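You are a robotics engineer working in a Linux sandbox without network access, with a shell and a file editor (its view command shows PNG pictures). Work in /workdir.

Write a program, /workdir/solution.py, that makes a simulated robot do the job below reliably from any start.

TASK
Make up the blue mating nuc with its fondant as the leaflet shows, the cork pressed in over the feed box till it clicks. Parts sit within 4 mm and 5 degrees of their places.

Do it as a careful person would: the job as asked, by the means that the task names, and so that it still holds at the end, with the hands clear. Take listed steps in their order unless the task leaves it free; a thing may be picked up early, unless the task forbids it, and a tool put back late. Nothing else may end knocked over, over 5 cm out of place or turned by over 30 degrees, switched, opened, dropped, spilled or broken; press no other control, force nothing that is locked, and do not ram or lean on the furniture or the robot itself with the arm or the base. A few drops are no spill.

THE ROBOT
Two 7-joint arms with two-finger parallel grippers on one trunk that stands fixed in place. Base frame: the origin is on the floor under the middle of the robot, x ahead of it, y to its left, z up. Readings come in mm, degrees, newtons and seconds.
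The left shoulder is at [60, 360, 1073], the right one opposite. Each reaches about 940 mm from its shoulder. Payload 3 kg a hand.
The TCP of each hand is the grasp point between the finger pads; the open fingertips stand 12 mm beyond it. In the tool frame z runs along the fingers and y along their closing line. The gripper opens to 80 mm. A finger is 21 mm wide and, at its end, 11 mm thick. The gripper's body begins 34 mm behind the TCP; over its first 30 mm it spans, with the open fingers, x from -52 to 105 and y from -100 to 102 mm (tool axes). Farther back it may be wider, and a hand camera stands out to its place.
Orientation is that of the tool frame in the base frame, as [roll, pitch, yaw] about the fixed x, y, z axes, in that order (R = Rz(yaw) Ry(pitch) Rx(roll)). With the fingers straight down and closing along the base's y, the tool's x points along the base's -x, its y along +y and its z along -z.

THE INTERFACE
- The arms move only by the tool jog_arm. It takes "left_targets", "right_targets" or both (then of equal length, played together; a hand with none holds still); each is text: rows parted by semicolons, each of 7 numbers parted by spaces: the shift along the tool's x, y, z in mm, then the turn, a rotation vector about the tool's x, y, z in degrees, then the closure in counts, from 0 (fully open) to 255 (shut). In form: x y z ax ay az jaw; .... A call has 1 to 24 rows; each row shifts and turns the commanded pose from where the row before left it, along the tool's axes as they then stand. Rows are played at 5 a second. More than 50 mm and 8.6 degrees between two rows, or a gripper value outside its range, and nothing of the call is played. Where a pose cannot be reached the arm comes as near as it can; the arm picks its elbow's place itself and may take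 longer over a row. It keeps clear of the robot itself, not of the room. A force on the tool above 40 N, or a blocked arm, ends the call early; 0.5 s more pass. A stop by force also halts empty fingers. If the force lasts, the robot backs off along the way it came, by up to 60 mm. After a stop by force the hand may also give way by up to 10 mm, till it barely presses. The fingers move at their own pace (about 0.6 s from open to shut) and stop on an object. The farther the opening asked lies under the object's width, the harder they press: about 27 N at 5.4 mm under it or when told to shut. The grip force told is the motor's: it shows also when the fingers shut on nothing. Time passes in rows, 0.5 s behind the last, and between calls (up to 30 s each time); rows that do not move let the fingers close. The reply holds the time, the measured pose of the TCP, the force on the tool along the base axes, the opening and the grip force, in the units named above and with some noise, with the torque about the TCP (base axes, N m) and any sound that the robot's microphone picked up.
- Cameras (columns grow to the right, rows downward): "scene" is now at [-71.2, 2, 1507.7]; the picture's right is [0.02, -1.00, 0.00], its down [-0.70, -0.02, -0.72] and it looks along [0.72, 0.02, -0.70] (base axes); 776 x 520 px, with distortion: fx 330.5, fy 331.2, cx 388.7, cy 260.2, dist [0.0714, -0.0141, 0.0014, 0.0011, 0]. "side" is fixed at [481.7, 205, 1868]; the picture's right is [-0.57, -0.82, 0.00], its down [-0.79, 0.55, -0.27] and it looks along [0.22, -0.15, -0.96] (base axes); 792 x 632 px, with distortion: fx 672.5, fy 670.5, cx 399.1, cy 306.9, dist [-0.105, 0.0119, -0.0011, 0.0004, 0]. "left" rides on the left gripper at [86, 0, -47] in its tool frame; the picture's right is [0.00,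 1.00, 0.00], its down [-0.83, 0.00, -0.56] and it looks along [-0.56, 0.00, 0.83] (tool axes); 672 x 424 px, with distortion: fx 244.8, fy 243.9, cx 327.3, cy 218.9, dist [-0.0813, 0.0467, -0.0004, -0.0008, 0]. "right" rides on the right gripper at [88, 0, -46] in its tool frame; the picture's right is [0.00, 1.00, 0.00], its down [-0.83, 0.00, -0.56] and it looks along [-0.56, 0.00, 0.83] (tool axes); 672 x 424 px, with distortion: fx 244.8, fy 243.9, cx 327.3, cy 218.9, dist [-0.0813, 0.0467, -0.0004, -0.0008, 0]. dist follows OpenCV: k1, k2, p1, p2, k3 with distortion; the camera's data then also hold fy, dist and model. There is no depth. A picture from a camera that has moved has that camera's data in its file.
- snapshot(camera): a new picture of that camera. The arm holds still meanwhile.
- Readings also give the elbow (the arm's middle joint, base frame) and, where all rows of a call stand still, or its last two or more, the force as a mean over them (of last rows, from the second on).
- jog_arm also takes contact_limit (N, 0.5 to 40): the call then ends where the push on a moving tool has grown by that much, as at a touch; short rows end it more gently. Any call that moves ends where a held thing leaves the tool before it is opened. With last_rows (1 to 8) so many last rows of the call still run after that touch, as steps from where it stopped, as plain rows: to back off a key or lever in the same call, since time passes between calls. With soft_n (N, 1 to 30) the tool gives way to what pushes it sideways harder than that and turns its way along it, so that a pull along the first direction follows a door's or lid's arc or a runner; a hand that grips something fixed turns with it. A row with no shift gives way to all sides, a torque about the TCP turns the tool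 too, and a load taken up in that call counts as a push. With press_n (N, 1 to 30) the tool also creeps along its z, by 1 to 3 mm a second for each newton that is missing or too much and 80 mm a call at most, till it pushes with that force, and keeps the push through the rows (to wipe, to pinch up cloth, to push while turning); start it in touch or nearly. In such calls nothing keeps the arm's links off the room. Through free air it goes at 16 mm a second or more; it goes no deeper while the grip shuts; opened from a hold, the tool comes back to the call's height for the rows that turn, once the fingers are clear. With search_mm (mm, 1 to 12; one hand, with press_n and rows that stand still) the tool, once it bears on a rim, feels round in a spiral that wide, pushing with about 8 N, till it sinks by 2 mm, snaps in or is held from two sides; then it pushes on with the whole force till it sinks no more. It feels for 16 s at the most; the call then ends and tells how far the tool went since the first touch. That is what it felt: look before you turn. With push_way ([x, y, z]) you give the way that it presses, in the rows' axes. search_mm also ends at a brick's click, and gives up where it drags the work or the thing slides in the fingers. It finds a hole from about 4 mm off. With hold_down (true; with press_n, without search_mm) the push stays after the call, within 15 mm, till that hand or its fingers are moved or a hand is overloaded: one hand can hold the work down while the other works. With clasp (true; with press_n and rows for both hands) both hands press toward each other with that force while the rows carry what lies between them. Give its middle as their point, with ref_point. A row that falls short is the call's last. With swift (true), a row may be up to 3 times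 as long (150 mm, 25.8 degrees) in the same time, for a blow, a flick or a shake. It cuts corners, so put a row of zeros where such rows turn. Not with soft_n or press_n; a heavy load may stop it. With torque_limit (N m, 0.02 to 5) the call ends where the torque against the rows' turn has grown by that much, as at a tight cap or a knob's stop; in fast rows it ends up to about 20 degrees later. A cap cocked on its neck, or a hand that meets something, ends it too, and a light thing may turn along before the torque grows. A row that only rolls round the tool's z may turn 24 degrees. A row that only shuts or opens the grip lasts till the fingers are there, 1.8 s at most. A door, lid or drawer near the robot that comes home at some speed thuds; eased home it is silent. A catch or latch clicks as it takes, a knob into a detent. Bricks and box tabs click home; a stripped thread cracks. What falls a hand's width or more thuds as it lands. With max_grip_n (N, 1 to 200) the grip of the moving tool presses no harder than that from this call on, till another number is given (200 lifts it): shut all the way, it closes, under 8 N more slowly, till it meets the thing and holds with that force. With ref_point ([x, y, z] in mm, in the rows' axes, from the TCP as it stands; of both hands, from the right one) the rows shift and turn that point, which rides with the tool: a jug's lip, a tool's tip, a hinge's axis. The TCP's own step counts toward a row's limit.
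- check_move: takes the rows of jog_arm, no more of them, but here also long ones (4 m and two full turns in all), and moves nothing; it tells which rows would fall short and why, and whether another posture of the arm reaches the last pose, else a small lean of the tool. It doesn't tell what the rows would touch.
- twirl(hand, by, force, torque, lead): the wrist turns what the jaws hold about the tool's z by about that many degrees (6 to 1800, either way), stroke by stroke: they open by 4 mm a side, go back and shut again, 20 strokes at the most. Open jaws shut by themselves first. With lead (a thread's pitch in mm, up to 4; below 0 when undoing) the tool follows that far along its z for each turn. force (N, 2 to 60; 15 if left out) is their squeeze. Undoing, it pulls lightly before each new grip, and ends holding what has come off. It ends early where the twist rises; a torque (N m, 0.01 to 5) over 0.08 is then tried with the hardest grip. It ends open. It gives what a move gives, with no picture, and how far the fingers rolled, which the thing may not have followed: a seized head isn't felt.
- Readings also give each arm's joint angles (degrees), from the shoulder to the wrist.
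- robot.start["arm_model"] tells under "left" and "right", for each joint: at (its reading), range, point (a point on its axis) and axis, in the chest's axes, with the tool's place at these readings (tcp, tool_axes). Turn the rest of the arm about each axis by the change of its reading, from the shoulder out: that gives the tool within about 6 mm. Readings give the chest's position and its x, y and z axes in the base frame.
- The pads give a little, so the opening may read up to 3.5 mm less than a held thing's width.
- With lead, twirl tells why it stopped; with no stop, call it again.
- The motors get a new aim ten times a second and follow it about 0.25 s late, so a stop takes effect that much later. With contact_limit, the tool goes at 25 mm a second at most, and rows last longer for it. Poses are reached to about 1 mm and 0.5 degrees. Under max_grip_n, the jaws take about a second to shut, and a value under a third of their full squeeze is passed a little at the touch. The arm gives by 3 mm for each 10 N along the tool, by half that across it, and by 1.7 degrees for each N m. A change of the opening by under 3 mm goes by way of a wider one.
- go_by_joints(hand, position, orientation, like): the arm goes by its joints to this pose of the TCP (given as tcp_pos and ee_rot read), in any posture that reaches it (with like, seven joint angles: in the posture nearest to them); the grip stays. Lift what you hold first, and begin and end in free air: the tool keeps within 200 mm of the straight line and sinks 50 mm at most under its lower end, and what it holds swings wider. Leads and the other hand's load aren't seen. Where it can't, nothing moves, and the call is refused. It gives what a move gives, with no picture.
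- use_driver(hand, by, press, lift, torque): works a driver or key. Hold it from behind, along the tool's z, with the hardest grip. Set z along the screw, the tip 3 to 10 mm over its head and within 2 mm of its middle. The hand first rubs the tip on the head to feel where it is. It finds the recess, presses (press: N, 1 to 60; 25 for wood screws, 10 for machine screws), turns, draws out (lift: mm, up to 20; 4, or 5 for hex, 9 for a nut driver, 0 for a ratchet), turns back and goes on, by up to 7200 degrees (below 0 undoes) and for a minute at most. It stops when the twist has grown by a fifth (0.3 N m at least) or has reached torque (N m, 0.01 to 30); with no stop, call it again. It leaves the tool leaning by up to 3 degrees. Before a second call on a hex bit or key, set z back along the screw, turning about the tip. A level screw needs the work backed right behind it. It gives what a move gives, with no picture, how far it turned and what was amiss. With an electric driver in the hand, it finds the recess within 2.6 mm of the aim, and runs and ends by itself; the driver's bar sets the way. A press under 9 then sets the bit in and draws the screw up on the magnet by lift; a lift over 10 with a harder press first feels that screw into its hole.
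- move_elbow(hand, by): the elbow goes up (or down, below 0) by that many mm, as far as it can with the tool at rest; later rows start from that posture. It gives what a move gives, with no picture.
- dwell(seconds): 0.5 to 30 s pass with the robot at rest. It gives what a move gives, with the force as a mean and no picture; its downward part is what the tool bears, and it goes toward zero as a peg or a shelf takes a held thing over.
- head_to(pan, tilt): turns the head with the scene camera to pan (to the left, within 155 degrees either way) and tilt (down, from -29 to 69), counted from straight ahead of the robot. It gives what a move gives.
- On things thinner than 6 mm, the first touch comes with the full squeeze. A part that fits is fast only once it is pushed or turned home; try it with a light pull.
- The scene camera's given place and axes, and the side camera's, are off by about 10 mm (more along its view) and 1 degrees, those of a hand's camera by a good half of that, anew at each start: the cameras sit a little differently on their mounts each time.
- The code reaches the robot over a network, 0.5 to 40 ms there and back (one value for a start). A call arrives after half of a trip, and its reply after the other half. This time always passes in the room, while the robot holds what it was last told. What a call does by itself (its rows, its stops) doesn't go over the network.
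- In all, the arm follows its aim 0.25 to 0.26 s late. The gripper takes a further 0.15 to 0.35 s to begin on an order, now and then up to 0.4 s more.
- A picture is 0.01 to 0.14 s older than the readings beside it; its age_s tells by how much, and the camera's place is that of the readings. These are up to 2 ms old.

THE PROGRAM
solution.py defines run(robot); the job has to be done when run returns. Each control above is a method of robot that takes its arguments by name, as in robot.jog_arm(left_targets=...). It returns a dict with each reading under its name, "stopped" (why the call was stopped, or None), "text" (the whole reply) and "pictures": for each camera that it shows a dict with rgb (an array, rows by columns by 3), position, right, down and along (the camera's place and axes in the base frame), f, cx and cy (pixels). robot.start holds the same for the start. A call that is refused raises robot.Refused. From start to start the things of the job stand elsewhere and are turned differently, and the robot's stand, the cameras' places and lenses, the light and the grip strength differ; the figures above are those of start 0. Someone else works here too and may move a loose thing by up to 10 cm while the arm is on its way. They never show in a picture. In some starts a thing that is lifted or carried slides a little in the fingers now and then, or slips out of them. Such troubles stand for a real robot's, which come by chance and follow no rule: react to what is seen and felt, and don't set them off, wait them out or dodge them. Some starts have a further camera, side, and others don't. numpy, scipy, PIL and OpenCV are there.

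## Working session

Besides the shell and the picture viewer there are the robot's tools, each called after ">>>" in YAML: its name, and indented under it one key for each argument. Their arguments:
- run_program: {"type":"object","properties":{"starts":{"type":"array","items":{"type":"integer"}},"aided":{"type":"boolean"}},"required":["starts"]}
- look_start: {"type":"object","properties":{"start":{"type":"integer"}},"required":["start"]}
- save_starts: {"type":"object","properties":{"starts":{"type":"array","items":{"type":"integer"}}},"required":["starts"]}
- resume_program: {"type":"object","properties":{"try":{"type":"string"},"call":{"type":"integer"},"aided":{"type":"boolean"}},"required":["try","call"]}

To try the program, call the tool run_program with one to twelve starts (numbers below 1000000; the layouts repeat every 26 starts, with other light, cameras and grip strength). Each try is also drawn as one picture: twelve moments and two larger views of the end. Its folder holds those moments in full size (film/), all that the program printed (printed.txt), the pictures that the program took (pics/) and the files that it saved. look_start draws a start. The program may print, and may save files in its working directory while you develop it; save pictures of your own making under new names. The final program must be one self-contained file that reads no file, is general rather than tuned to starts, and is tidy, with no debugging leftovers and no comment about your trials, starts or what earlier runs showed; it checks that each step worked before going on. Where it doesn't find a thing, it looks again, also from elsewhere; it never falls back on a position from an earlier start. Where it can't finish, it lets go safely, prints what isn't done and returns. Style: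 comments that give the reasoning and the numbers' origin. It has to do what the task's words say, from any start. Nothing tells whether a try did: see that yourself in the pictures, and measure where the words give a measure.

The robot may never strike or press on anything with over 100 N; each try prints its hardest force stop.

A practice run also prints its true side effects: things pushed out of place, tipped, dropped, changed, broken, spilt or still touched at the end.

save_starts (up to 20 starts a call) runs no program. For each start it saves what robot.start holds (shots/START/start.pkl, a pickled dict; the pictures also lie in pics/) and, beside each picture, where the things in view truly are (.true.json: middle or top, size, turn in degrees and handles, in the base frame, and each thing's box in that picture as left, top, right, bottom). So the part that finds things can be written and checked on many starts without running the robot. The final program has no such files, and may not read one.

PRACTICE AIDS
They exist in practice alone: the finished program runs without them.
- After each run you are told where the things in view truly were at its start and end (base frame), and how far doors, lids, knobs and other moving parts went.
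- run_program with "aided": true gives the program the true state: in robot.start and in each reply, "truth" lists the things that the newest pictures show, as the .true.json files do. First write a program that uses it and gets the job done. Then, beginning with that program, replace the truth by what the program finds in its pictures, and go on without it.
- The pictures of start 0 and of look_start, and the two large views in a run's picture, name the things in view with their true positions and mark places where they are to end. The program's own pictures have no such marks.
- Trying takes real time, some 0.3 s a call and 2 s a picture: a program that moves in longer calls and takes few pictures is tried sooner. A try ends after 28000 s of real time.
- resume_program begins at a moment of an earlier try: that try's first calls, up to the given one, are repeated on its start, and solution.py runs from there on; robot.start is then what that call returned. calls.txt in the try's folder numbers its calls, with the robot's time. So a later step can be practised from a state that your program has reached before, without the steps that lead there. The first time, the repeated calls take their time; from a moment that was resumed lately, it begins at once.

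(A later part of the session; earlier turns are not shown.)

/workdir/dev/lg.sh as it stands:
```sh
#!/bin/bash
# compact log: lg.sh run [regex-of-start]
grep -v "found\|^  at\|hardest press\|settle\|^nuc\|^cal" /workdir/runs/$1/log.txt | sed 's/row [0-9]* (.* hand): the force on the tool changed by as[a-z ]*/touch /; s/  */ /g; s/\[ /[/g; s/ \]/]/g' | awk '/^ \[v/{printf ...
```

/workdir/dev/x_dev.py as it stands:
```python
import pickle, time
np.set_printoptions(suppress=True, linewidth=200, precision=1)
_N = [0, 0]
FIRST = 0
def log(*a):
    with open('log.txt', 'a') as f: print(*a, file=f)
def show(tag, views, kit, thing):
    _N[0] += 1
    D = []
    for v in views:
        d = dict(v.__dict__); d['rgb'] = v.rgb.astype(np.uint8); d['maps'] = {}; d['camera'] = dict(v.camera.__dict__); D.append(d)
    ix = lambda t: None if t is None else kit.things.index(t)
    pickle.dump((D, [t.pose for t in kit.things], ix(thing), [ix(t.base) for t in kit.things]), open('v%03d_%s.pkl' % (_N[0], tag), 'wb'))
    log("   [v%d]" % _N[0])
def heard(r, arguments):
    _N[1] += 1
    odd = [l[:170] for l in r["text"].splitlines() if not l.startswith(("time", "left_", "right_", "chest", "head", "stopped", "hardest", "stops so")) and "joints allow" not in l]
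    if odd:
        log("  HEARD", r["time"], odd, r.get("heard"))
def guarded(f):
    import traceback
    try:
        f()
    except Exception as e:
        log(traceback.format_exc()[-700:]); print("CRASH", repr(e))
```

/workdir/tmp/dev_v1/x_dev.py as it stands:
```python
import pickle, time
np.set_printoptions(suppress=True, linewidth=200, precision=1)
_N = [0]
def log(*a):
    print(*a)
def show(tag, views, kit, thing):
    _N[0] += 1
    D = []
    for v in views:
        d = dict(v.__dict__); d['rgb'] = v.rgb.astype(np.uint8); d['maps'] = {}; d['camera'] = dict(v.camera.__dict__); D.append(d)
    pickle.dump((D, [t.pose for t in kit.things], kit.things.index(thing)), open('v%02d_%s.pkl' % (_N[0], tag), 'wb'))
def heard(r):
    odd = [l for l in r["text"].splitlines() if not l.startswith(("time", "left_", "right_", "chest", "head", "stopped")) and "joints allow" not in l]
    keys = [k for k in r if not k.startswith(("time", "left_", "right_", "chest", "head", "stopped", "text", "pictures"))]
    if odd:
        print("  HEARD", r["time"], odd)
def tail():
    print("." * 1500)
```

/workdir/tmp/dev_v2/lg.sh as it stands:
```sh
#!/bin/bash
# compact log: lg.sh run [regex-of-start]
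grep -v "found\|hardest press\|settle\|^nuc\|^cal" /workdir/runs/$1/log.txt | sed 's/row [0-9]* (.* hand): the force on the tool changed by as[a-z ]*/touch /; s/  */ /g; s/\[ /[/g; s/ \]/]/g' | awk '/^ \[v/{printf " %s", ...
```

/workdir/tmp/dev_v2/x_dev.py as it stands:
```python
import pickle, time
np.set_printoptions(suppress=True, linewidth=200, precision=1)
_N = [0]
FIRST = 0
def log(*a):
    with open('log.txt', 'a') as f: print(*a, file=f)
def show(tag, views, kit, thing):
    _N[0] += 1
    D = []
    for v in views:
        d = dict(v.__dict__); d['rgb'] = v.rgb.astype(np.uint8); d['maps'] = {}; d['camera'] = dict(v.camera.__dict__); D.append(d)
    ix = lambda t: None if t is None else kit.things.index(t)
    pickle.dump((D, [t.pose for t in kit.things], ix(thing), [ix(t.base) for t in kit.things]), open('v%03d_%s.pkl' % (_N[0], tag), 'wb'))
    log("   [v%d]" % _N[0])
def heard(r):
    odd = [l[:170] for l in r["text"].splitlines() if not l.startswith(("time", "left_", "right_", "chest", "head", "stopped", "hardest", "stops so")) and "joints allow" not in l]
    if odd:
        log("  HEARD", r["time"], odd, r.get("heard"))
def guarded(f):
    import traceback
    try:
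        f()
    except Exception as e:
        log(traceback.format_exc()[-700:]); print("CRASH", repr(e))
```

```bash
cd /workdir; wc -l dev/p*.py dev/x_dev.py solution.py; export OMP_NUM_THREADS=1; dev/lg.sh runs/021_start130 | tail -60
```

```text
   186 dev/p1_geom.py
   170 dev/p2_parts.py
   341 dev/p3_vision.py
   195 dev/p4_robot.py
   157 dev/p5_find.py
   114 dev/p6_plan.py
   508 dev/p7_job.py
    25 dev/x_dev.py
  1708 solution.py
  3404 totalgrep: /workdir/runs/runs/021_start130/log.txt: No such file or directory
```

```bash
cd /workdir; cat dev/p7_job.py
```

```text
# ---------------------------------------------------------------------------
# The job
# ---------------------------------------------------------------------------
class Step:
    """A part and its seat in the frame of its host.

    mouths are the heights over the seat at which it enters an opening, and play is how far from
    the seat it can come to rest. It is let go over the point beside the seat that is given as entry.
    """

    def __init__(self, thing, host, local, mouths, play=1.5, entry=(0, 0)):
        self.thing, self.host, self.local, self.mouths, self.play = thing, host, local, mouths, play
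        self.aside = shift(*entry)

    @property
    def seat(self):
        return self.host.pose @ self.local

    @property
    def entry(self):
        return self.seat @ self.aside

    @property
    def goal(self):
        """The seat, the way round that the part lies."""
        return self.thing.nearest_twin(self.seat, self.thing.pose)

    def miss(self):
        """How far the worst corner of the part is from its place."""
        points = corners([self.thing.shape.bounds])
        return np.linalg.norm(apply(self.thing.pose, points) - apply(self.goal, points), axis=1).max()

    def fulfilled(self):
        """Whether the part sits within the 4 mm and 5 degrees that the task allows, less a margin for the cameras."""
        middle = shift(*self.thing.shape.middle)
        off = six_of(inverse(self.goal @ middle) @ self.thing.pose @ middle)
        return norm(off[:3]) < 3.6 and (norm(off[3:]) < 4.5 or self.thing.shape is CORK)


def parking(thing, berth):
    """The step that puts a plate or a frame into a berth of its holder."""
    local = inverse(thing.holder.pose) @ berth
    return Step(thing, thing.holder, local, [thing.holder.shape.size[2] - local[2, 3]])


class Job:
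    def __init__(self, robot):
        self.rig, self.kit = Rig(robot), Kit()
        self.survey = []  # the latest pictures of the whole bench
        self.fresh = False  # whether nothing has been moved since they were taken
        self.shunned = set()  # grips that have failed
        self.held = None  # the plan of the part that is in a hand
        self.doubts = {}  # what to report about parts that are in place but perhaps not quite right

    # -- Moving about --------------------------------------------------------
    def travel(self, arm, goal, load=np.zeros((0, 3)), make_way=True):
        """Go to goal over the top of everything; load are the corners of a held thing in the tool frame."""
        outline = np.vstack([HAND, load])
        # The forearms lead back to their own shoulders, so the arms are clear while the hands keep their order along y.
        mine = arm.sign * goal[1, 3] - np.linalg.norm((outline @ goal[:3, :3].T)[:, :2], axis=1).max()
        if make_way and mine < (arm.sign * apply(arm.other.pose, HAND)[:, 1]).max() + 50:
            self.stand_aside(arm.other)

        def aloft(pose):
            return raised(pose, max(0.0, self.kit.cruise - apply(pose, outline)[:, 2].min()))

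        for _ in range(2):
            way = [aloft(arm.aim), aloft(goal), goal]
            if abs(arm.coordinates(arm.aim)[5] - arm.coordinates(goal)[5]) > 30:
                # Far out there is no reach to spare for turning the hand, so it turns nearer in.
                way[1:1] = [arm.drawn_in(end, 720) for end in way[:2]]
            if not arm.go(*way, rest=2):
                raise Trouble("the part slipped out" if len(load) and not arm.holding else "the arm was stopped")
            log("  at", arm.side, self.rig.last["time"], arm.coordinates(goal).round(), np.round(arm.reading("joint angles")))  # dev
            arm.tidy_elbow()
            off = six_of(inverse(goal) @ arm.pose)
            if norm(off[:3]) < 10 and norm(off[3:]) < 4:
                return
            log("  short", off, arm.reading("joint angles"))  # dev
            # The shoulder may have run into its stop, from which it is freed close in.
            arm.go(arm.drawn_in(aloft(arm.aim), 480), rest=2)
            arm.tidy_elbow()
        raise Trouble("the arm does not get there")

    def stand_aside(self, arm):
        self.travel(arm, tool([620, 660 * arm.sign, 1060], -90 * arm.sign), make_way=False)

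    def look_from(self, arm, eye, yaw, lean):
        self.travel(arm, arm.eased(camera_at(np.array(eye, float), yaw, lean)))
        return arm.snapshot()

    def watch(self, arm, step):
        """Put the arm's camera beside the seat, low enough to see under the hand that works there."""
        seat = step.seat
        yaw = heading(self.kit.nuc.pose) + (0 if arm.sign > 0 else 180)
        back = -turn(z=yaw)[:3, 0]
        # The watching fingers reach 105 mm ahead of their camera; that leaves 85 between the hands.
        eye = seat[:3, 3] + back * (190 + max(100, ((apply(arm.other.pose, HAND) - seat[:3, 3]) @ back).max()))
        eye[2] = max(seat[2, 3] + step.mouths[0] + step.thing.shape.size[2] + 45, self.kit.cruise + 60)
        self.travel(arm, arm.eased(camera_at(eye, yaw, -30)), make_way=False)

    # -- Taking stock --------------------------------------------------------
    def overview(self):
        """From 460 mm up, a picture in front of each shoulder shows all of the bench within reach."""
        return [self.look_from(arm, [700, 280 * arm.sign, TABLE + 460], 180, 34) for arm in self.rig.arms]

    def other_views(self):
        """Nearer pictures, from places that see past whatever hid a thing from the overview."""
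        for (x, y, lean), arm in itertools.product(((600, 120, 25), (780, 400, 34), (600, 480, 25), (780, 100, 34)), self.rig.arms):
            yield self.look_from(arm, [x, y * arm.sign, TABLE + 360], 180, lean)

    def views_round(self, arm, point):
        """Three pictures of a place from 300 mm over the bench, each from another side."""
        x, y, z = point[0], point[1], TABLE + 300
        self.stand_aside(arm.other)
        return [self.look_from(arm, [x + 40, y, z], 180, 25),
                self.look_from(arm, [x, y + 80 * arm.sign, z], -90 * arm.sign, 0),
                self.look_from(arm, [x - 80, y, z], 0, 0)]

    def calibrate(self):
        """Find the nuc, and measure on it how the cameras sit."""
        nuc = self.kit.nuc
        self.survey = self.overview()
        for view in self.survey:
            view.camera.grey = view.bench_colour()
        for view in itertools.chain(self.survey, self.other_views()):
            # Before this the edges are a few pixels off, so a lower credit has to do.
            pose, worth = find(self.kit, nuc, [view], None)
            log("nuc", pose is not None and six_of(pose), round(worth, 2))  # dev
            if worth > 0.4:
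                close = [view for arm in self.rig.arms for view in self.views_round(arm, pose[:3, 3])]
                pose = calibrate(close, NUC, pose)
                log("cal", six_of(pose), [six_of(a.camera.error) for a in self.rig.arms], min(support([v], NUC, pose) for v in close))  # dev
                if min(support([view], NUC, pose) for view in close) > 0.6:
                    nuc.pose = pose
                    return
        raise Trouble("the nuc is not to be seen")

    def take_stock(self):
        """Find in the survey everything that is not yet built in."""
        kit = self.kit
        last = {thing: thing.pose for thing in kit.things if not thing.placed}
        for thing in kit.things[1:]:
            if not thing.placed:
                thing.pose = thing.base = None
        for thing, pose in last.items():
            if not self.seek(thing, self.survey, pose) and not thing.grips and pose is not None:
                thing.pose = pose  # hidden as it may be, it is still in the way
        self.fresh = True
        show("stock", self.survey, kit, kit.nuc)  # dev

    def resurvey(self):
        self.survey = self.overview()
        self.take_stock()

    def seek(self, thing, views, last=None):
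        kit = self.kit
        pose, worth = find(kit, thing, views, last)
        log("  found", thing.name, pose is not None and six_of(pose)[[0, 1, 5]], round(worth, 2))  # dev
        if worth > SEEN:
            kit.relocate(thing, pose)
        for held in kit.known:
            if held.base is None and (berth := berth_of(held, held.pose)) is not None:
                held.base = held.holder
                if held is not thing:
                    held.pose = fit_in_berth(views, held, berth, kit.around(held))
        return worth > SEEN

    def search(self, *things):
        """Look from elsewhere for those of the things that the survey did not show."""
        views = self.other_views()
        while missing := [thing for thing in things if thing.pose is None]:
            if (view := next(views, None)) is None:
                raise Trouble(f"the {missing[0].name} is not to be seen")
            for thing in missing:
                self.seek(thing, [view])

    # -- Taking a part -------------------------------------------------------
    def stance(self, thing):
        """The pose in which a thing is gripped: the fingers straighten a plate that leans in its slot."""
        return upright(thing.pose) if thing.base is self.kit.block else thing.pose

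    def planner(self, thing, start=None):
        return Planner(self.rig.arms, self.kit, thing, self.stance(thing) if start is None else start, self.shunned)

    def confirm(self, thing, view):
        """Check in a close view that a thing and its neighbours are where they were, and note its exact pose."""
        kit = self.kit
        # The hand that takes a plate sees it edge-on, so there the block has to tell.
        anchor = kit.block if thing.base is kit.block else thing
        show("take", [view], kit, thing)  # dev
        if not in_place(kit, anchor, [view]) or shifted(kit, anchor, view):
            self.seek(anchor, [view])  # a close view may tell more than the next survey
            raise Trouble(f"the {anchor.name} is not where it was")
        for other in kit.known:
            if not self.fresh and other.base is None and norm((other.pose - thing.pose)[:2, 3]) < 300 and gone(kit, other, view):
                raise Trouble(f"the {other.name} is not where it was")

    def approach(self, arm, thing, grip):
        """Bring the hand to 45 mm over a grip on the thing, looking from cruising height and from there."""
        self.travel(arm, raised(self.stance(thing) @ grip.take, max(50, self.kit.cruise - thing.pose[2, 3])))
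        self.confirm(thing, arm.snapshot())
        if not arm.go(raised(self.stance(thing) @ grip.take, 45), step=25, rest=2):
            raise Trouble("the arm was stopped")
        self.confirm(thing, arm.snapshot())
        self.fresh = False

    def take(self, plan):
        thing, arm = plan.thing, plan.arm
        log(" plan", arm.side, arm.coordinates(self.stance(thing) @ plan.grip.take), "open", plan.opening, "price", round(plan.price, 1))  # dev
        arm.opening = plan.opening
        self.approach(arm, thing, plan.grip)
        plan.origin = self.stance(thing)
        grasp = plan.origin @ plan.grip.take
        self.shunned.add(plan.grip)
        if arm.shift_to(grasp, step=5, contact_limit=5):
            arm.settle(grasp)
        elif arm.pose[2, 3] > grasp[2, 3] + 3:
            raise Trouble("the fingers met something")
        arm.set_opening(0)
        log(" grip", arm.width, arm.reading("grasp_force"), arm.reading("ft_force"))  # dev
        # The pads give by up to 3.5 mm; a grip that has yet to swing in line reads wider.
        if not arm.holding or not -4 < arm.width - plan.grip.width < 5:
            raise Trouble("the fingers missed it")
        self.held, thing.pose, thing.base = plan, None, None
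        if not (arm.go(raised(arm.aim, 30), step=10) and arm.holding):
            raise Trouble("it did not come up")
        self.shunned.discard(plan.grip)

    def slide(self, thing, goal, arm, press):
        """Drag a thing to goal with the fingertips pressed on it: the rubber holds it better than its floor does."""
        log(" slide", arm.side, six_of(inverse(thing.pose) @ goal)[[0, 1, 5]], arm.coordinates(thing.pose @ press.take))  # dev
        arm.opening = press.width
        touch = thing.pose @ press.take
        self.travel(arm, raised(touch, 30))
        arm.settle(raised(touch, 12))
        if arm.go(raised(arm.aim, -18), step=1.5, contact_limit=2):
            raise Trouble(f"the {thing.name} is not where it was")
        push = {"press_n": 7, "push_way": list(-arm.aim[2, :3])}
        arm.go(rest=4, **push)
        end = upright(goal) @ inverse(upright(thing.pose)) @ arm.aim
        end[2, 3] = arm.aim[2, 3]
        arm.go(end, step=np.clip(norm((end - arm.aim)[:3, 3]) / 18, 1, 6), rest=3, **push)
        arm.go(raised(arm.aim, 8), step=4, rest=0)
        arm.go(raised(arm.aim, 60), step=20, rest=2)
        self.kit.relocate(thing, goal)
        self.fresh = False

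    def draw_nearer(self, step):
        """Slide a lid that is out of reach to where a hand gets at it. False if there is no such place."""
        kit, thing = self.kit, step.thing
        others = kit.around(thing)
        for length, angle in itertools.product(range(30, 160, 20), (180, 155, 205, 130, 230, 105, 255, 80, 280)):
            way = turn(z=angle)[:3, 0]
            poses = [shift(*way * part) @ thing.pose for part in range(10, length + 1, 10)]
            # It may start close to a neighbour, but not come closer.
            margin = min(10, room(thing.pose, thing.shape.boxes, others))
            if all(room(pose, thing.shape.boxes, others) > margin for pose in poses):
                plan = self.planner(thing, poses[-1]).to(step.entry)
                if plan and plan.price < 15 and (means := plan_slide(self.rig.arms, kit, thing, poses[-1])):
                    self.slide(thing, poses[-1], *means)
                    return True
        return False

    def relay(self, step):
        """Set the part down where a hand can take it on to its seat. False if there is no such place."""
        thing, planner = step.thing, self.planner(step.thing)
        if thing.holder or planner.prices.min() == np.inf:
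            return False
        for place in itertools.islice(free_places(self.kit, thing, self.survey, np.eye(4)), 60):
            if (plan := planner.to(place)) and (onward := self.planner(thing, place).to(step.entry)) and onward.price < 12:
                log(" relay", six_of(place))  # dev
                self.take(plan)
                self.set_down(plan, place @ plan.twin)
                return True
        return False

    # -- Putting it down -----------------------------------------------------
    def carry(self, plan, pose):
        self.travel(plan.arm, pose @ inverse(plan.hold), apply(plan.hold, corners([plan.thing.shape.bounds])))

    def let_go(self, plan, pose):
        plan.arm.set_opening(plan.grip.width + RELEASE)
        self.held, plan.thing.pose = None, pose
        plan.arm.go(raised(plan.arm.aim, 60), step=20, rest=2)

    def set_down(self, plan, pose):
        """Lower a held thing to pose or till it touches, and leave it there."""
        self.carry(plan, raised(pose, 25))
        down = pose @ inverse(plan.hold)
        last = headroom(down, hand_boxes(plan.grip.width + RELEASE), self.kit.around())
        plan.arm.shift_to(raised(down, last or -1), step=3, contact_limit=3)
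        self.let_go(plan, pose)

    def put_back(self, plan):
        if (berth := berth_of(plan.thing, plan.origin)) is not None:
            plan.twin = inverse(berth) @ plan.thing.nearest_twin(berth, plan.origin)
            with contextlib.suppress(Trouble):
                self.insert(plan, parking(plan.thing, berth))
        if self.held and plan.arm.holding:
            self.set_down(plan, plan.origin)

    def free_hands(self):
        if self.held and self.held.arm.holding:
            self.put_back(self.held)
        self.held = None
        for arm in self.rig.arms:
            if arm.opening == 0:
                arm.set_opening(min(80, arm.width + RELEASE))

    def measure(self, plan, step):
        """See with both cameras where the host stands and how the part hangs in the fingers."""
        kit, arm, thing = self.kit, plan.arm, step.thing
        views = [arm.snapshot(), arm.other.snapshot()]
        thing.pose = pose_in_hand(kit, thing, arm.pose, plan.hold, views)
        plan.hold = inverse(arm.pose) @ thing.pose
        # Cover and roof hide the rim, which is what places the nuc best.
        found = in_place(kit, step.host, views, 4 if thing.shape in (COVER, ROOF) else 0)
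        show("hold", views, kit, thing)  # dev
        thing.pose = None
        if not found:
            raise Trouble(f"the {step.host.name} is not where it was")

    def lower(self, plan, step, offset):
        """Ease the part into its seat, as far as the fingers have room. False if it caught on a rim."""
        arm, foot = plan.arm, plan.hold[:3, 3]
        seated = step.entry @ shift(*offset) @ plan.twin @ inverse(plan.hold)
        last = headroom(seated, hand_boxes(plan.grip.width + RELEASE), self.kit.around())
        # A part that has slid in the fingers touches down early. That is taken for its floor unless a rim lies so low.
        low_enough = seated[2, 3] + last + (3 if 0 < step.mouths[-1] < 18 else 12)
        for mouth in step.mouths:
            # It stops 3 mm over each opening that it enters or is let fall into, to line up.
            over = max(mouth + 3, last)
            if not arm.shift_to(raised(seated, over), foot, step=5, contact_limit=10):
                return arm.pose[2, 3] < low_enough
            arm.settle(raised(seated, over), foot, (0.45, 0.7, 1.2), step.seat[:3, :3])
            if over > last and not arm.go(raised(arm.aim, max(-7, last - over)), step=1.5, contact_limit=4):
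                return arm.pose[2, 3] < low_enough
        left = arm.pose[2, 3] - seated[2, 3] - last
        if left < 10 or arm.go(raised(arm.aim, 8 - left), step=5, contact_limit=12):
            left = arm.pose[2, 3] - seated[2, 3] - (last or -2)
            if left > 1:
                arm.go(raised(arm.aim, -left), step=1.5, contact_limit=3)
        log("  down", round(last, 1), apply(inverse(step.entry), (arm.pose @ plan.hold)[:3, 3]), arm.reading("ft_force"), arm.width)  # dev
        return arm.pose[2, 3] < low_enough

    def insert(self, plan, step):
        arm = plan.arm

        def over():
            return raised(step.entry @ plan.twin, step.mouths[0] + 20)

        try:
            self.carry(plan, over())
            self.watch(arm.other, step)
        except Trouble:
            if arm.holding or norm((arm.pose @ plan.hold - step.entry)[:2, 3]) > 15:
                raise
        # Should it catch although freshly measured, it is tried a little to each side.
        for offset in ((0, 0), (0, 0), (0.8, 0), (-0.8, 0), (0, 1.2), (0, -1.2), (1.6, 0), (-1.6, 0)):
            if arm.holding:
                self.measure(plan, step)
            # What slips out over its seat falls toward it, and is looked for there like a part let go.
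            if not arm.holding or self.lower(plan, step, offset) or not arm.holding:
                self.let_go(plan, step.entry @ plan.twin)
                return
            arm.shift_to(over() @ inverse(plan.hold), step=15, rest=2)
        raise Trouble("it does not go in")

    def press(self, step):
        """Push the cork home with the shut fingertips: with 15 N, or up to 30 N while no click has been heard."""
        arm = self.rig.nearest(step.seat)
        touch = tool(apply(step.seat, [0, 0, CORK.bounds[1, 2]]), arm.coordinates(arm.aim)[5]) @ shift(z=-TIP)
        arm.opening = 0
        self.travel(arm, raised(touch, 40))
        arm.settle(raised(touch, 10))
        arm.go(raised(arm.aim, -14), step=1.5, contact_limit=3)
        # The arm gives 3 mm for each 10 N, so each step adds about 5 N.
        while arm.reading("ft_force")[2] < (15 if self.rig.clicks else 30) and arm.aim[2, 3] > touch[2, 3] - 18:
            if not arm.go(raised(arm.aim, -2), rest=2):
                break
        log("  pressed", round(arm.pose[2, 3] - touch[2, 3], 1), arm.reading("ft_force"), self.rig.clicks)  # dev
        arm.go(raised(touch, 60), step=20, rest=2)
        arm.set_opening(40)
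        self.watch(arm.other, step)

    # -- Checking ------------------------------------------------------------
    def inspect(self, step):
        """See where the part has come to rest: by the hand over it and the watching one, else from all round."""
        kit, thing, worth = self.kit, step.thing, 0.0
        arm = self.rig.nearest(thing.pose)
        if norm((arm.pose - thing.pose)[:3, 3]) < 260:
            views = [arm.snapshot(), arm.other.snapshot()]
            pose, worth = pose_near_seat(kit, thing, upright(thing.pose), step.play, views)
        if worth < 0.35:
            log("  unsure", round(worth, 2))  # dev
            views = self.views_round(arm, thing.pose[:3, 3])
            pose, worth = pose_near_seat(kit, thing, upright(thing.pose), step.play, views)
        thing.pose, thing.base = pose, step.host if pose[2, 3] < step.seat[2, 3] + 4 else None
        log(" placed", six_of(inverse(step.goal @ shift(*thing.shape.middle)) @ pose @ shift(*thing.shape.middle)), round(worth, 2))  # dev
        show("done", views, kit, thing)  # dev
        if worth < 0.3:
            thing.pose = thing.base = None
            raise Trouble(f"the {thing.name} is not to be seen at its seat")

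    def align(self, step):
        """Slide a part that lies loose on its seat till its corners are within 2 mm of their places."""
        for _ in range(4):
            if step.miss() < 2 or not (means := plan_slide(self.rig.arms, self.kit, step.thing, step.goal)):
                break
            self.slide(step.thing, step.goal, *means)
            self.watch(means[0].other, step)
            self.inspect(step)

    # -- The steps -----------------------------------------------------------
    def bring(self, step):
        """Take the part to its seat; False if it was only moved to where that will be easier."""
        thing = step.thing
        self.search(thing)
        plan = self.planner(thing).to(step.entry)
        if not plan or plan.price > 20:
            if thing.shape in (ROOF, COVER) and self.planner(thing).prices.min() > 8 and self.draw_nearer(step) or self.relay(step):
                return False
        if not plan:
            raise Trouble(f"no hand gets at the {thing.name}")
        self.take(plan)
        self.rig.clicks = 0
        self.insert(plan, step)
        return True

    def attempt(self, step):
        thing = step.thing
        self.search(step.host)
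        if not (thing.placed or self.bring(step)):
            self.resurvey()
            return False
        self.inspect(step)
        if thing.base is step.host and step.play > 3:
            self.align(step)
        if thing is self.kit.cork and thing.placed:
            self.press(step)
            self.inspect(step)
        return thing.base is step.host

    def accomplish(self, step):
        for _ in range(7):
            try:
                if self.attempt(step):
                    return
            except Trouble as trouble:
                log("TROUBLE", step.thing.name, trouble, "t", self.rig.last["time"])  # dev
                self.free_hands()
                self.resurvey()
        raise Trouble(f"the {step.thing.name} would not go on its seat")

    def steps(self):
        """The leaflet's steps in their order."""
        kit, nuc = self.kit, self.kit.nuc
        yield Step(kit.gate, nuc, shift(GATE_X, 0, 8), [112])
        # The tall excluder keeps the hand from the vent beside it, so it moves over to the block's far slot.
        self.search(kit.vent)
        if kit.vent.base is kit.excluder.base is kit.block and not self.planner(kit.vent).to(nuc.pose @ shift(VENT_X, 0, 50)):
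            berths = kit.block.pose @ np.array(kit.excluder.berths)
            yield parking(kit.excluder, max(berths, key=lambda berth: norm((berth - kit.vent.pose)[:3, 3])))
        yield Step(kit.vent, nuc, shift(VENT_X, 0, 50), [70])
        yield Step(kit.excluder, nuc, shift(EXCLUDER_X, 0, FLOOR), [RIM - FLOOR])
        yield Step(kit.feed_box, nuc, shift(FEED_X, 0, FLOOR), [RIM - FLOOR])
        # Only in the middle of the feed box can the fingers follow a block down. The second has
        # to fall the last 35 mm beside the first and may jostle it, so that is looked at again.
        first = Step(kit.fondant[0], nuc, shift(FEED_X, 23.5, 16), [RIM - 16], 9, (0, -23.5))
        yield first
        yield Step(kit.fondant[1], nuc, shift(FEED_X, -23.5, 16), [RIM - 16], 9, (0, -1))
        yield first
        for frame, x in zip(kit.frames, FRAME_XS[::-1]):
            yield Step(frame, nuc, shift(x, 0, 25), [95, 11])
        yield Step(kit.cover, nuc, shift(z=RIM), [0], 9)
        yield Step(kit.cork, kit.cover, shift(HOLE_X, 0, 0), [5])
        yield Step(kit.roof, nuc, shift(z=111), [30, 9], 3)

    def build(self):
        self.calibrate()
        self.take_stock()
        with contextlib.suppress(Trouble):  # what stays hidden may show once other parts are out of the way
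            self.search(*self.kit.things)
        for step in itertools.islice(self.steps(), FIRST, None):
            log("STEP", step.thing.name, "t", self.rig.last["time"])  # dev
            self.accomplish(step)
            self.doubts.pop(step.thing, None)
            if step.thing.placed and not step.fulfilled():
                self.doubts[step.thing] = f"The {step.thing.name} may sit more than 4 mm or 5 degrees from its place."
            elif step.thing is self.kit.cork and not self.rig.clicks:
                self.doubts[step.thing] = "The cork was pressed in, but no click was heard."

    def run(self):
        faults = Trouble, self.rig.robot.Refused
        try:
            self.build()
        except faults as fault:
            print(f"Stopped: {fault}.")
        for tidy in (self.free_hands, *(functools.partial(self.stand_aside, arm) for arm in self.rig.arms)):
            with contextlib.suppress(*faults):
                tidy()
        undone = [thing.name for thing in self.kit.things if thing.grips and not thing.placed]
        print(f"Not in place: {', '.join(undone)}." if undone else "The nuc is made up.", *self.doubts.values())


def run(robot):
    guarded(Job(robot).run)  # dev
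```

```bash
cd /workdir; cat dev/lg.sh; export OMP_NUM_THREADS=1; dev/lg.sh 021_start130 | tail -70 | cut -c1-200
```

```text
#!/bin/bash
# compact log: lg.sh run [regex-of-start]
grep -v "found\|^  at\|hardest press\|settle\|^nuc\|^cal" /workdir/runs/$1/log.txt | sed 's/row [0-9]* (.* hand): the force on the tool changed by as[a-z ]*/touch /; s/  */ /g; s/\[ /[/g; s/ \]/]/g' | awk '/^ \[v/{printf " %s",$1; next}{printf "\n%s",$0}' | cut -c1-170
 [v1]
STEP entrance gate t 42.9
 plan left [811.7 84.1 847.5 -0. 15. -170.6] open 19 price 4.6 [v2]
 see slotted block [0.1 -0.4 0.] 0.84 [v3]
 see slotted block [-0.3 -0.2 0.1] 0.82
 grip 2.3 33.1 [0.5, 0.1, 0.6]
 held [0.1 0.1 0. 0. 0.1 0.6] 0.91
 see nuc [0.2 0.3 -0.1] 0.86 [v4]
 down 13.1 [0.2 -1.1 13.1] [0.0, -0.3, -0.4] 2.3
 fits [79 8 25 13]
 placed [0.4 1.5 -0.1 0. 0. 0.2] 0.79 [v5]
STEP queen excluder t 114.2
 plan left [819.4 29.4 842.8 -0. 25. -170.3] open 19 price 2.5 [v6]
 see slotted block [0.3 0.4 0.2] 0.68 [v7]
 see slotted block [-0.4 -0.6 -0.3] 0.85
 grip 2.1 32.9 [0.3, -0.5, -0.9]
 held [0.7 0.4 -1.1 -0. -0.1 -0.1] 0.97
 see slotted block [0.2 0.2 -0.] 0.88 [v8]
 STOP left touch [811.6 83.5 842.8] goal [811.6 81.4 839.8] [-0.5, 0.2, -0.3]
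 down 0.0 [-0.9 -1. 1.3] [-0.5, 0.2, -0.3] 2.1
 fits [75 58 46 47]
 placed [-2.9 -1.2 -0.7 0.1 -0.1 -1.4] 0.75 [v9]
STEP vent screen t 155.3
 plan right [828.9 -24.1 804.8 0. 25. 189.6] open 19 price 10.7 [v10]
 see slotted block [-0.1 0.5 0.1] 0.91 [v11]
 see slotted block [-0.4 -0.7 0.] 0.91
 STOP right touch [829.6 -22.1 833.8] goal [828.8 -29.1 805.2] [1.1, 0.3, 0.1]
TROUBLE vent screen the fingers met something t 170.4 [v12]
TROUBLE vent screen no hand gets at the vent screen t 182.3 [v13]
TROUBLE vent screen no hand gets at the vent screen t 188.3 [v14]
TROUBLE vent screen no hand gets at the vent screen t 194.9 [v15]
TROUBLE vent screen no hand gets at the vent screen t 200.9 [v16]
TROUBLE vent screen no hand gets at the vent screen t 207.3 [v17]
TROUBLE vent screen no hand gets at the vent screen t 213.7 [v18]
```

```bash
cd /workdir; cat dev/p6_plan.py dev/p5_find.py
```

```text
# ---------------------------------------------------------------------------
# Choosing a hand and a grip
# ---------------------------------------------------------------------------
BENCH_TOP = (np.eye(4), np.array([box((500, 1200), 1000, (0, TABLE))]))
RELEASE = 7.0  # how far the fingers open to let go


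def room(pose, boxes, obstacles):
    """Clearance between a set of boxes and the obstacles."""
    near = [obstacle for obstacle in obstacles if obstacle is BENCH_TOP or norm(obstacle[0][:2, 3] - pose[:2, 3]) < 380]
    return min([gap(pose, boxes, *obstacle) for obstacle in near], default=np.inf)


def headroom(pose, boxes, obstacles, margin=1.5):
    """How far the boxes have to be raised to keep that margin from the obstacles."""
    rise = 0.0
    while (short := margin - room(raised(pose, rise), boxes, obstacles)) > 0.05:
        rise += max(short, 0.7)
    return max(rise, TABLE + margin - apply(pose, corners(boxes))[:, 2].min())


class Plan:
    """Which arm takes a thing by which grip, how far its fingers open for it, and which way round it is put down.

    hold is the thing's pose in the tool frame; origin is the pose from which it was taken.
    """

    def __init__(self, thing, arm, grip, twin, opening, price):
        self.thing, self.arm, self.grip, self.twin, self.opening, self.price = thing, arm, grip, twin, opening, price
        self.hold, self.origin = inverse(grip.hold), None


class Planner:
    """Plans moves of one thing from one pose. shunned are the grips that have already failed."""

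    def __init__(self, arms, kit, thing, start, shunned=()):
        self.arms, self.thing, self.start, self.others = arms, thing, start, kit.around(thing)
        self.grips = [grip for grip in thing.grips if grip not in shunned]
        self.holds = np.array([grip.hold for grip in self.grips])
        takes = start @ np.array([grip.take for grip in self.grips])
        self.cruise = kit.cruise
        self.prices = np.array([grip.price for grip in self.grips]) + [self.strain(arm, takes, start) for arm in arms]
        self.rooms = {}

    def strain(self, arm, tools, pose):
        """The strain both down there and with the thing lifted to cruising height."""
        lift = self.cruise - apply(pose, corners([self.thing.shape.bounds]))[:, 2].min()
        return np.maximum(arm.strain(tools), arm.strain(raised(tools, lift)))

    def access(self, grip):
        """The clearance of the open hand as it takes the thing, and the opening that gives the most."""
        if grip not in self.rooms:
            take, options = self.start @ grip.take, [(0, 0)]
            for margin in (8, 6, 4):
                opening = min(80, grip.width + 2 * margin)
                hand = hand_boxes(opening)
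                if min(gap(take, hand, *BENCH_TOP), gap(take, hand, self.start, self.thing.shape.boxes)) > 0.9:
                    options.append((min(room(take, hand, self.others), margin + 1), opening))
                    if options[-1][0] > margin - 1 or options[-1][0] < -4:
                        break
            self.rooms[grip] = max(options)
        return self.rooms[grip]

    def to(self, seat):
        """The cheapest plan that takes the thing to that seat, or None.

        The price adds up strain on the arm, tight clearance, and the fall left when the fingers cannot follow it down.
        """
        puts = seat @ self.thing.twins[:, None] @ self.holds
        prices = self.prices[:, None] + [self.strain(arm, puts, seat) for arm in self.arms]
        best = None
        for a, t, g in zip(*np.unravel_index(np.argsort(prices, axis=None), prices.shape)):
            if prices[a, t, g] >= (best.price if best else np.inf):
                break
            arm, grip = self.arms[a], self.grips[g]
            clear, opening = self.access(grip)
            price = prices[a, t, g] + (9 - clear) / 2
            if clear > 2.5 and not (best and price >= best.price):
                fall = headroom(puts[t, g], hand_boxes(grip.width + RELEASE), self.others)
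                ends = self.start @ grip.take, raised(puts[t, g], fall)
                if not (best and price + fall / 4 >= best.price) and all(forearm_free(arm, end, self.others) for end in ends):
                    best = Plan(self.thing, arm, grip, self.thing.twins[t], opening, price + fall / 4)
        return best


def forearm_free(arm, pose, obstacles):
    return room(*arm.forearm(pose), [*obstacles, BENCH_TOP]) > 3


def plan_slide(arms, kit, thing, goal):
    """The arm and the press with which to slide a thing to goal, or None."""
    others = kit.around(thing)
    options = [(press.price + max(arm.strain(raised(pose @ press.take, rise)) for pose in (thing.pose, goal) for rise in (0, 130))
                + norm((arm.pose - goal)[:3, 3]) / 200, arm, press) for arm in arms for press in thing.presses]
    for price, arm, press in sorted(options, key=lambda option: option[0]):
        if price < np.inf and all(room(pose @ press.take, hand_boxes(press.width), others) > 1.5
                                  and forearm_free(arm, pose @ press.take, others) for pose in (thing.pose, goal)):
            return arm, press
    return None


def free_places(kit, thing, views, rest):
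    """Poses on bare bench with 25 mm of room round them, the nearest to the thing first."""
    others, outline = kit.around(thing), [thing.shape.bounds]
    spots = [np.array(spot) for spot in itertools.product(range(600, 860, 50), range(-600, 601, 50))]
    for spot in sorted(spots, key=lambda spot: norm(spot - thing.pose[:2, 3])):
        for yaw in range(0, 360, 45):
            pose = shift(*spot, TABLE) @ turn(z=yaw) @ rest
            low, high = (extreme(apply(pose, corners(outline)), 0) for extreme in (np.min, np.max))
            floor = np.array(list(itertools.product(*(cells(low[k] - 25, high[k] + 25, 12) for k in (0, 1)), [TABLE])))
            # What the kit's own things hide from the cameras is known to be bare; the rest must look it.
            bare = np.concatenate([view.values(view.tint(GREY), floor)[view.sees(floor, kit.around())] for view in views])
            if room(pose, np.array(outline), others) > 25 and len(bare) > len(floor) / 4 and bare.mean() > 0.93:
                yield pose
# ---------------------------------------------------------------------------
# Finding the things
# ---------------------------------------------------------------------------
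BENCH = (760.0, 0.0), (260.0, 720.0)  # middle and half size of the part of the bench that the arms reach
SEEN = 0.5  # the credit from which a thing counts as seen; true fits get 0.65 to 1


def berth_at(thing, pose, holder_pose):
    """The berth in which the thing stands if it and its holder have these poses, or None."""
    if holder_pose is not None:
        for berth in holder_pose @ np.array(thing.berths):
            if np.all(np.abs(apply(inverse(berth), pose[:3, 3])) < [20, 25, 5]) and abs(berth[:3, 0] @ pose[:3, 0]) > 0.95:
                return berth
    return None


def berth_of(thing, pose):
    return berth_at(thing, pose, thing.holder.pose) if thing.holder else None


def best_fit(kit, thing, views, poses, coarse=None):
    """The best of these rough poses once fitted, and its credit. coarse is a view to fit them to first."""
    riders = [rider for rider in kit.known if rider.rides_on(thing)]
    strangers = kit.around(thing, thing.holder, *riders, *(held for held in kit.things if held.holder is thing))

    def clashes(pose, slack):
        return any(gap(pose, thing.shape.boxes, *other) < -slack for other in strangers)

    best = None, 0.0
    for pose in poses:
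        # Two things cannot be in one place, give or take the error of a rough and of a fitted pose.
        if not clashes(pose, 8):
            others = kit.around(thing, *riders)
            others += [(pose @ inverse(thing.pose) @ rider.pose, rider.shape.boxes) for rider in riders]
            if (berth := berth_of(thing, pose)) is not None:
                pose = fit_in_berth(views, thing, berth, others)
            else:
                pose = fit_resting(views, thing, fit_resting([coarse], thing, pose, others) if coarse else pose, others)
            # The dark holders are hard to see, but each part that stands in one of their berths speaks for them.
            tenants = sum(berth_at(held, held.pose, pose) is not None for held in kit.known if held.holder is thing)
            worth = credit(views, thing, pose, others) + 0.15 * tenants
            if worth > best[1] and not clashes(pose, 3):
                best = pose, worth
    return best


def hints(kit, thing):
    """Where a thing may be, going by its holder or by what it holds."""
    if thing.holder and thing.holder.pose is not None:
        return [thing.holder.pose @ berth for berth in thing.berths]
    for held in kit.known:
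        if held.holder is thing and not held.placed:
            # Before its holder is known, a plate may be placed 10 mm off across its slot, and a frame along its bar.
            doubt = np.eye(3)[0 if held.shape.thin else 1]
            return [upright(held.pose) @ shift(*off * doubt) @ inverse(berth) for off in (0, 8, -8) for berth in held.berths]
    return []


def find(kit, thing, views, last):
    """Look for a thing in the views: where it was last, where others suggest, then all over the bench."""
    best = None, 0.0
    for poses in ([] if last is None else [upright(last)], hints(kit, thing)):
        best = max(best, best_fit(kit, thing, views, poses), key=lambda fit: fit[1])
        if best[1] > SEEN + 0.1:
            return best
    alike = [other for other in kit.known if other.colour == thing.colour and other is not thing]
    rest = shift(z=TABLE + (thing.berths[0][2, 3] if thing.berths else 0))
    for view in views:
        poses = proposals(view, view.without(view.tint(thing.colour), alike), thing, rest, *BENCH, 7)
        best = max(best, best_fit(kit, thing, views, poses, view), key=lambda fit: fit[1])
        if best[1] > 0.85:
            break
    return best


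def in_place(kit, thing, views, trust=0.0):
    """Fit a thing afresh where it is believed to be; False if the views do not show it there.

    A shift of less than trust mm is put down to the views, and the thing keeps its pose.
    """
    others = kit.around(thing)
    pose = fit_resting(views, thing, thing.pose, others)
    worth = credit(views, thing, pose, others)
    log("  see", thing.name, six_of(inverse(thing.pose) @ pose)[[0, 1, 5]], round(worth, 2))  # dev
    if worth < SEEN - 0.1:
        return False
    if norm((pose - thing.pose)[:3, 3]) >= trust:
        kit.relocate(thing, pose)
    return True


def shifted(kit, thing, view):
    """Whether the thing fits better somewhere along its own sides, where most of its edges would still line up."""
    others = kit.around(thing, thing.holder)
    for axis in (0, 1):
        pose = sweep([view], thing.shape, thing.pose, thing.pose, {axis: span(110, 2)}, 1.5, others)
        if norm((pose - thing.pose)[:3, 3]) > 6:
            worths = [credit([view], thing, p, others) for p in (thing.pose, fit_resting([view], thing, pose, others))]
            log("  shifted?", thing.name, six_of(inverse(thing.pose) @ pose)[:2], np.round(100 * np.array(worths)))  # dev
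            if worths[1] > worths[0]:
                return True
    return False


def gone(kit, thing, view):
    """Whether the view shows a good part of the thing's place, and bare bench there rather than its colour."""
    core = apply(thing.pose, thing.shape.core)
    core = core[view.sees(core, kit.around(thing))]
    own, bare = (view.values(view.tint(colour), core).sum() for colour in (thing.colour, GREY))
    return len(core) > len(thing.shape.core) / 2 and own < 0.4 * len(core) < bare


def pose_near_seat(kit, thing, seat, play, views):
    """Where a part has come to rest that was let go over its seat, and the credit of that pose.

    If it went down, it lies level within play mm of the seat; caught on a rim it stands clearly higher.
    """
    others, fits = kit.around(thing), []
    if thing.shape.thin:
        views = [view for view in views if abs(apply(inverse(seat), view.pose[:3, 3])[0]) > 50]  # edge-on, a plate tells nothing
    for rise in (0, 5) if thing.shape is CORK else (0, 11, 18, 26):
        level, reach = raised(seat, rise), 9 if rise else play
        swing = np.degrees(2 * play / norm(thing.shape.size[:2])) if thing.presses and not rise else 0
        ranges = {0: span(reach, 1.5), 1: span(reach, 1.5), 5: np.unique(np.linspace(-swing, swing, 9))}
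        first = sweep(views, thing.shape, level, level, ranges, 1.2, others)
        sigma = [2, 2, 2.5, 3, 3, 2] if rise else [min(2, play / 2)] * 2 + [0.3, 0.3, 0.3, 2]
        pose = refine(views, thing.shape, first, first @ shift(z=thing.shape.size[2]), sigma, others)
        if not rise and thing.shape.thin:
            fits.append((pose, support(views, thing.shape, pose, others)))  # down in its slot it shows hardly any colour
        elif not rise or (pose - seat)[2, 3] > min(7, rise - 1):
            fits.append((pose, credit(views, thing, pose, others)))
    log("  fits", np.array([100 * fit[1] for fit in fits]).astype(int))  # dev
    # The other fits have more freedom, so they must do clearly better.
    return max(fits, key=lambda fit: fit[1] + 0.2 * (fit is fits[0]))


def pose_in_hand(kit, thing, tool_pose, hold, views):
    """How a part hangs in the fingers. Between flat pads it can only slide and swivel."""
    shape, others = thing.shape, kit.around(thing)
    guess, pads = tool_pose @ hold, tool_pose @ shift(z=TIP - 8)
    slid = sweep(views, shape, guess, guess, {2: span(9, 1.5) - 6}, 1.2, others)
    if shape is CORK:
        # Its round edges tell too little for more than the slide downward.
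        pose = refine(views, shape, guess, guess, [0.2, 0.2, 6, 0, 0, 0], others, first=slid)
        log(" held", six_of(inverse(guess) @ pose), round(credit(views, thing, pose, others), 2))  # dev
        return pose
    tilt = 0 if shape.thin else 2  # the pads lie flat on a plate, but can rock on a narrow bar
    wide = sweep(views, shape, guess, pads, {0: span(9, 3), 2: span(12, 3) + 6, 4: span(12, 2)}, 2.5, others)
    fits = []
    for first in (slid, wide):
        first = sweep(views, shape, first, pads, {0: span(2, 1), 2: span(2, 1), 3: span(tilt, 1), 4: span(2, 1)}, 1.2, others)
        pose = refine(views, shape, guess, pads, [6, 0.7, 6, tilt, 6, 0.3 + tilt / 3], others, first=first)
        fits.append((pose, credit(views, thing, pose, others)))
    # Sliding down is the likelier, so the freer fit must do clearly better.
    pose, worth = max(fits, key=lambda fit: fit[1] + 0.05 * (fit is fits[0]))
    log(" held", six_of(inverse(pads) @ pose @ inverse(guess) @ pads), round(worth, 2))  # dev
    return pose
```

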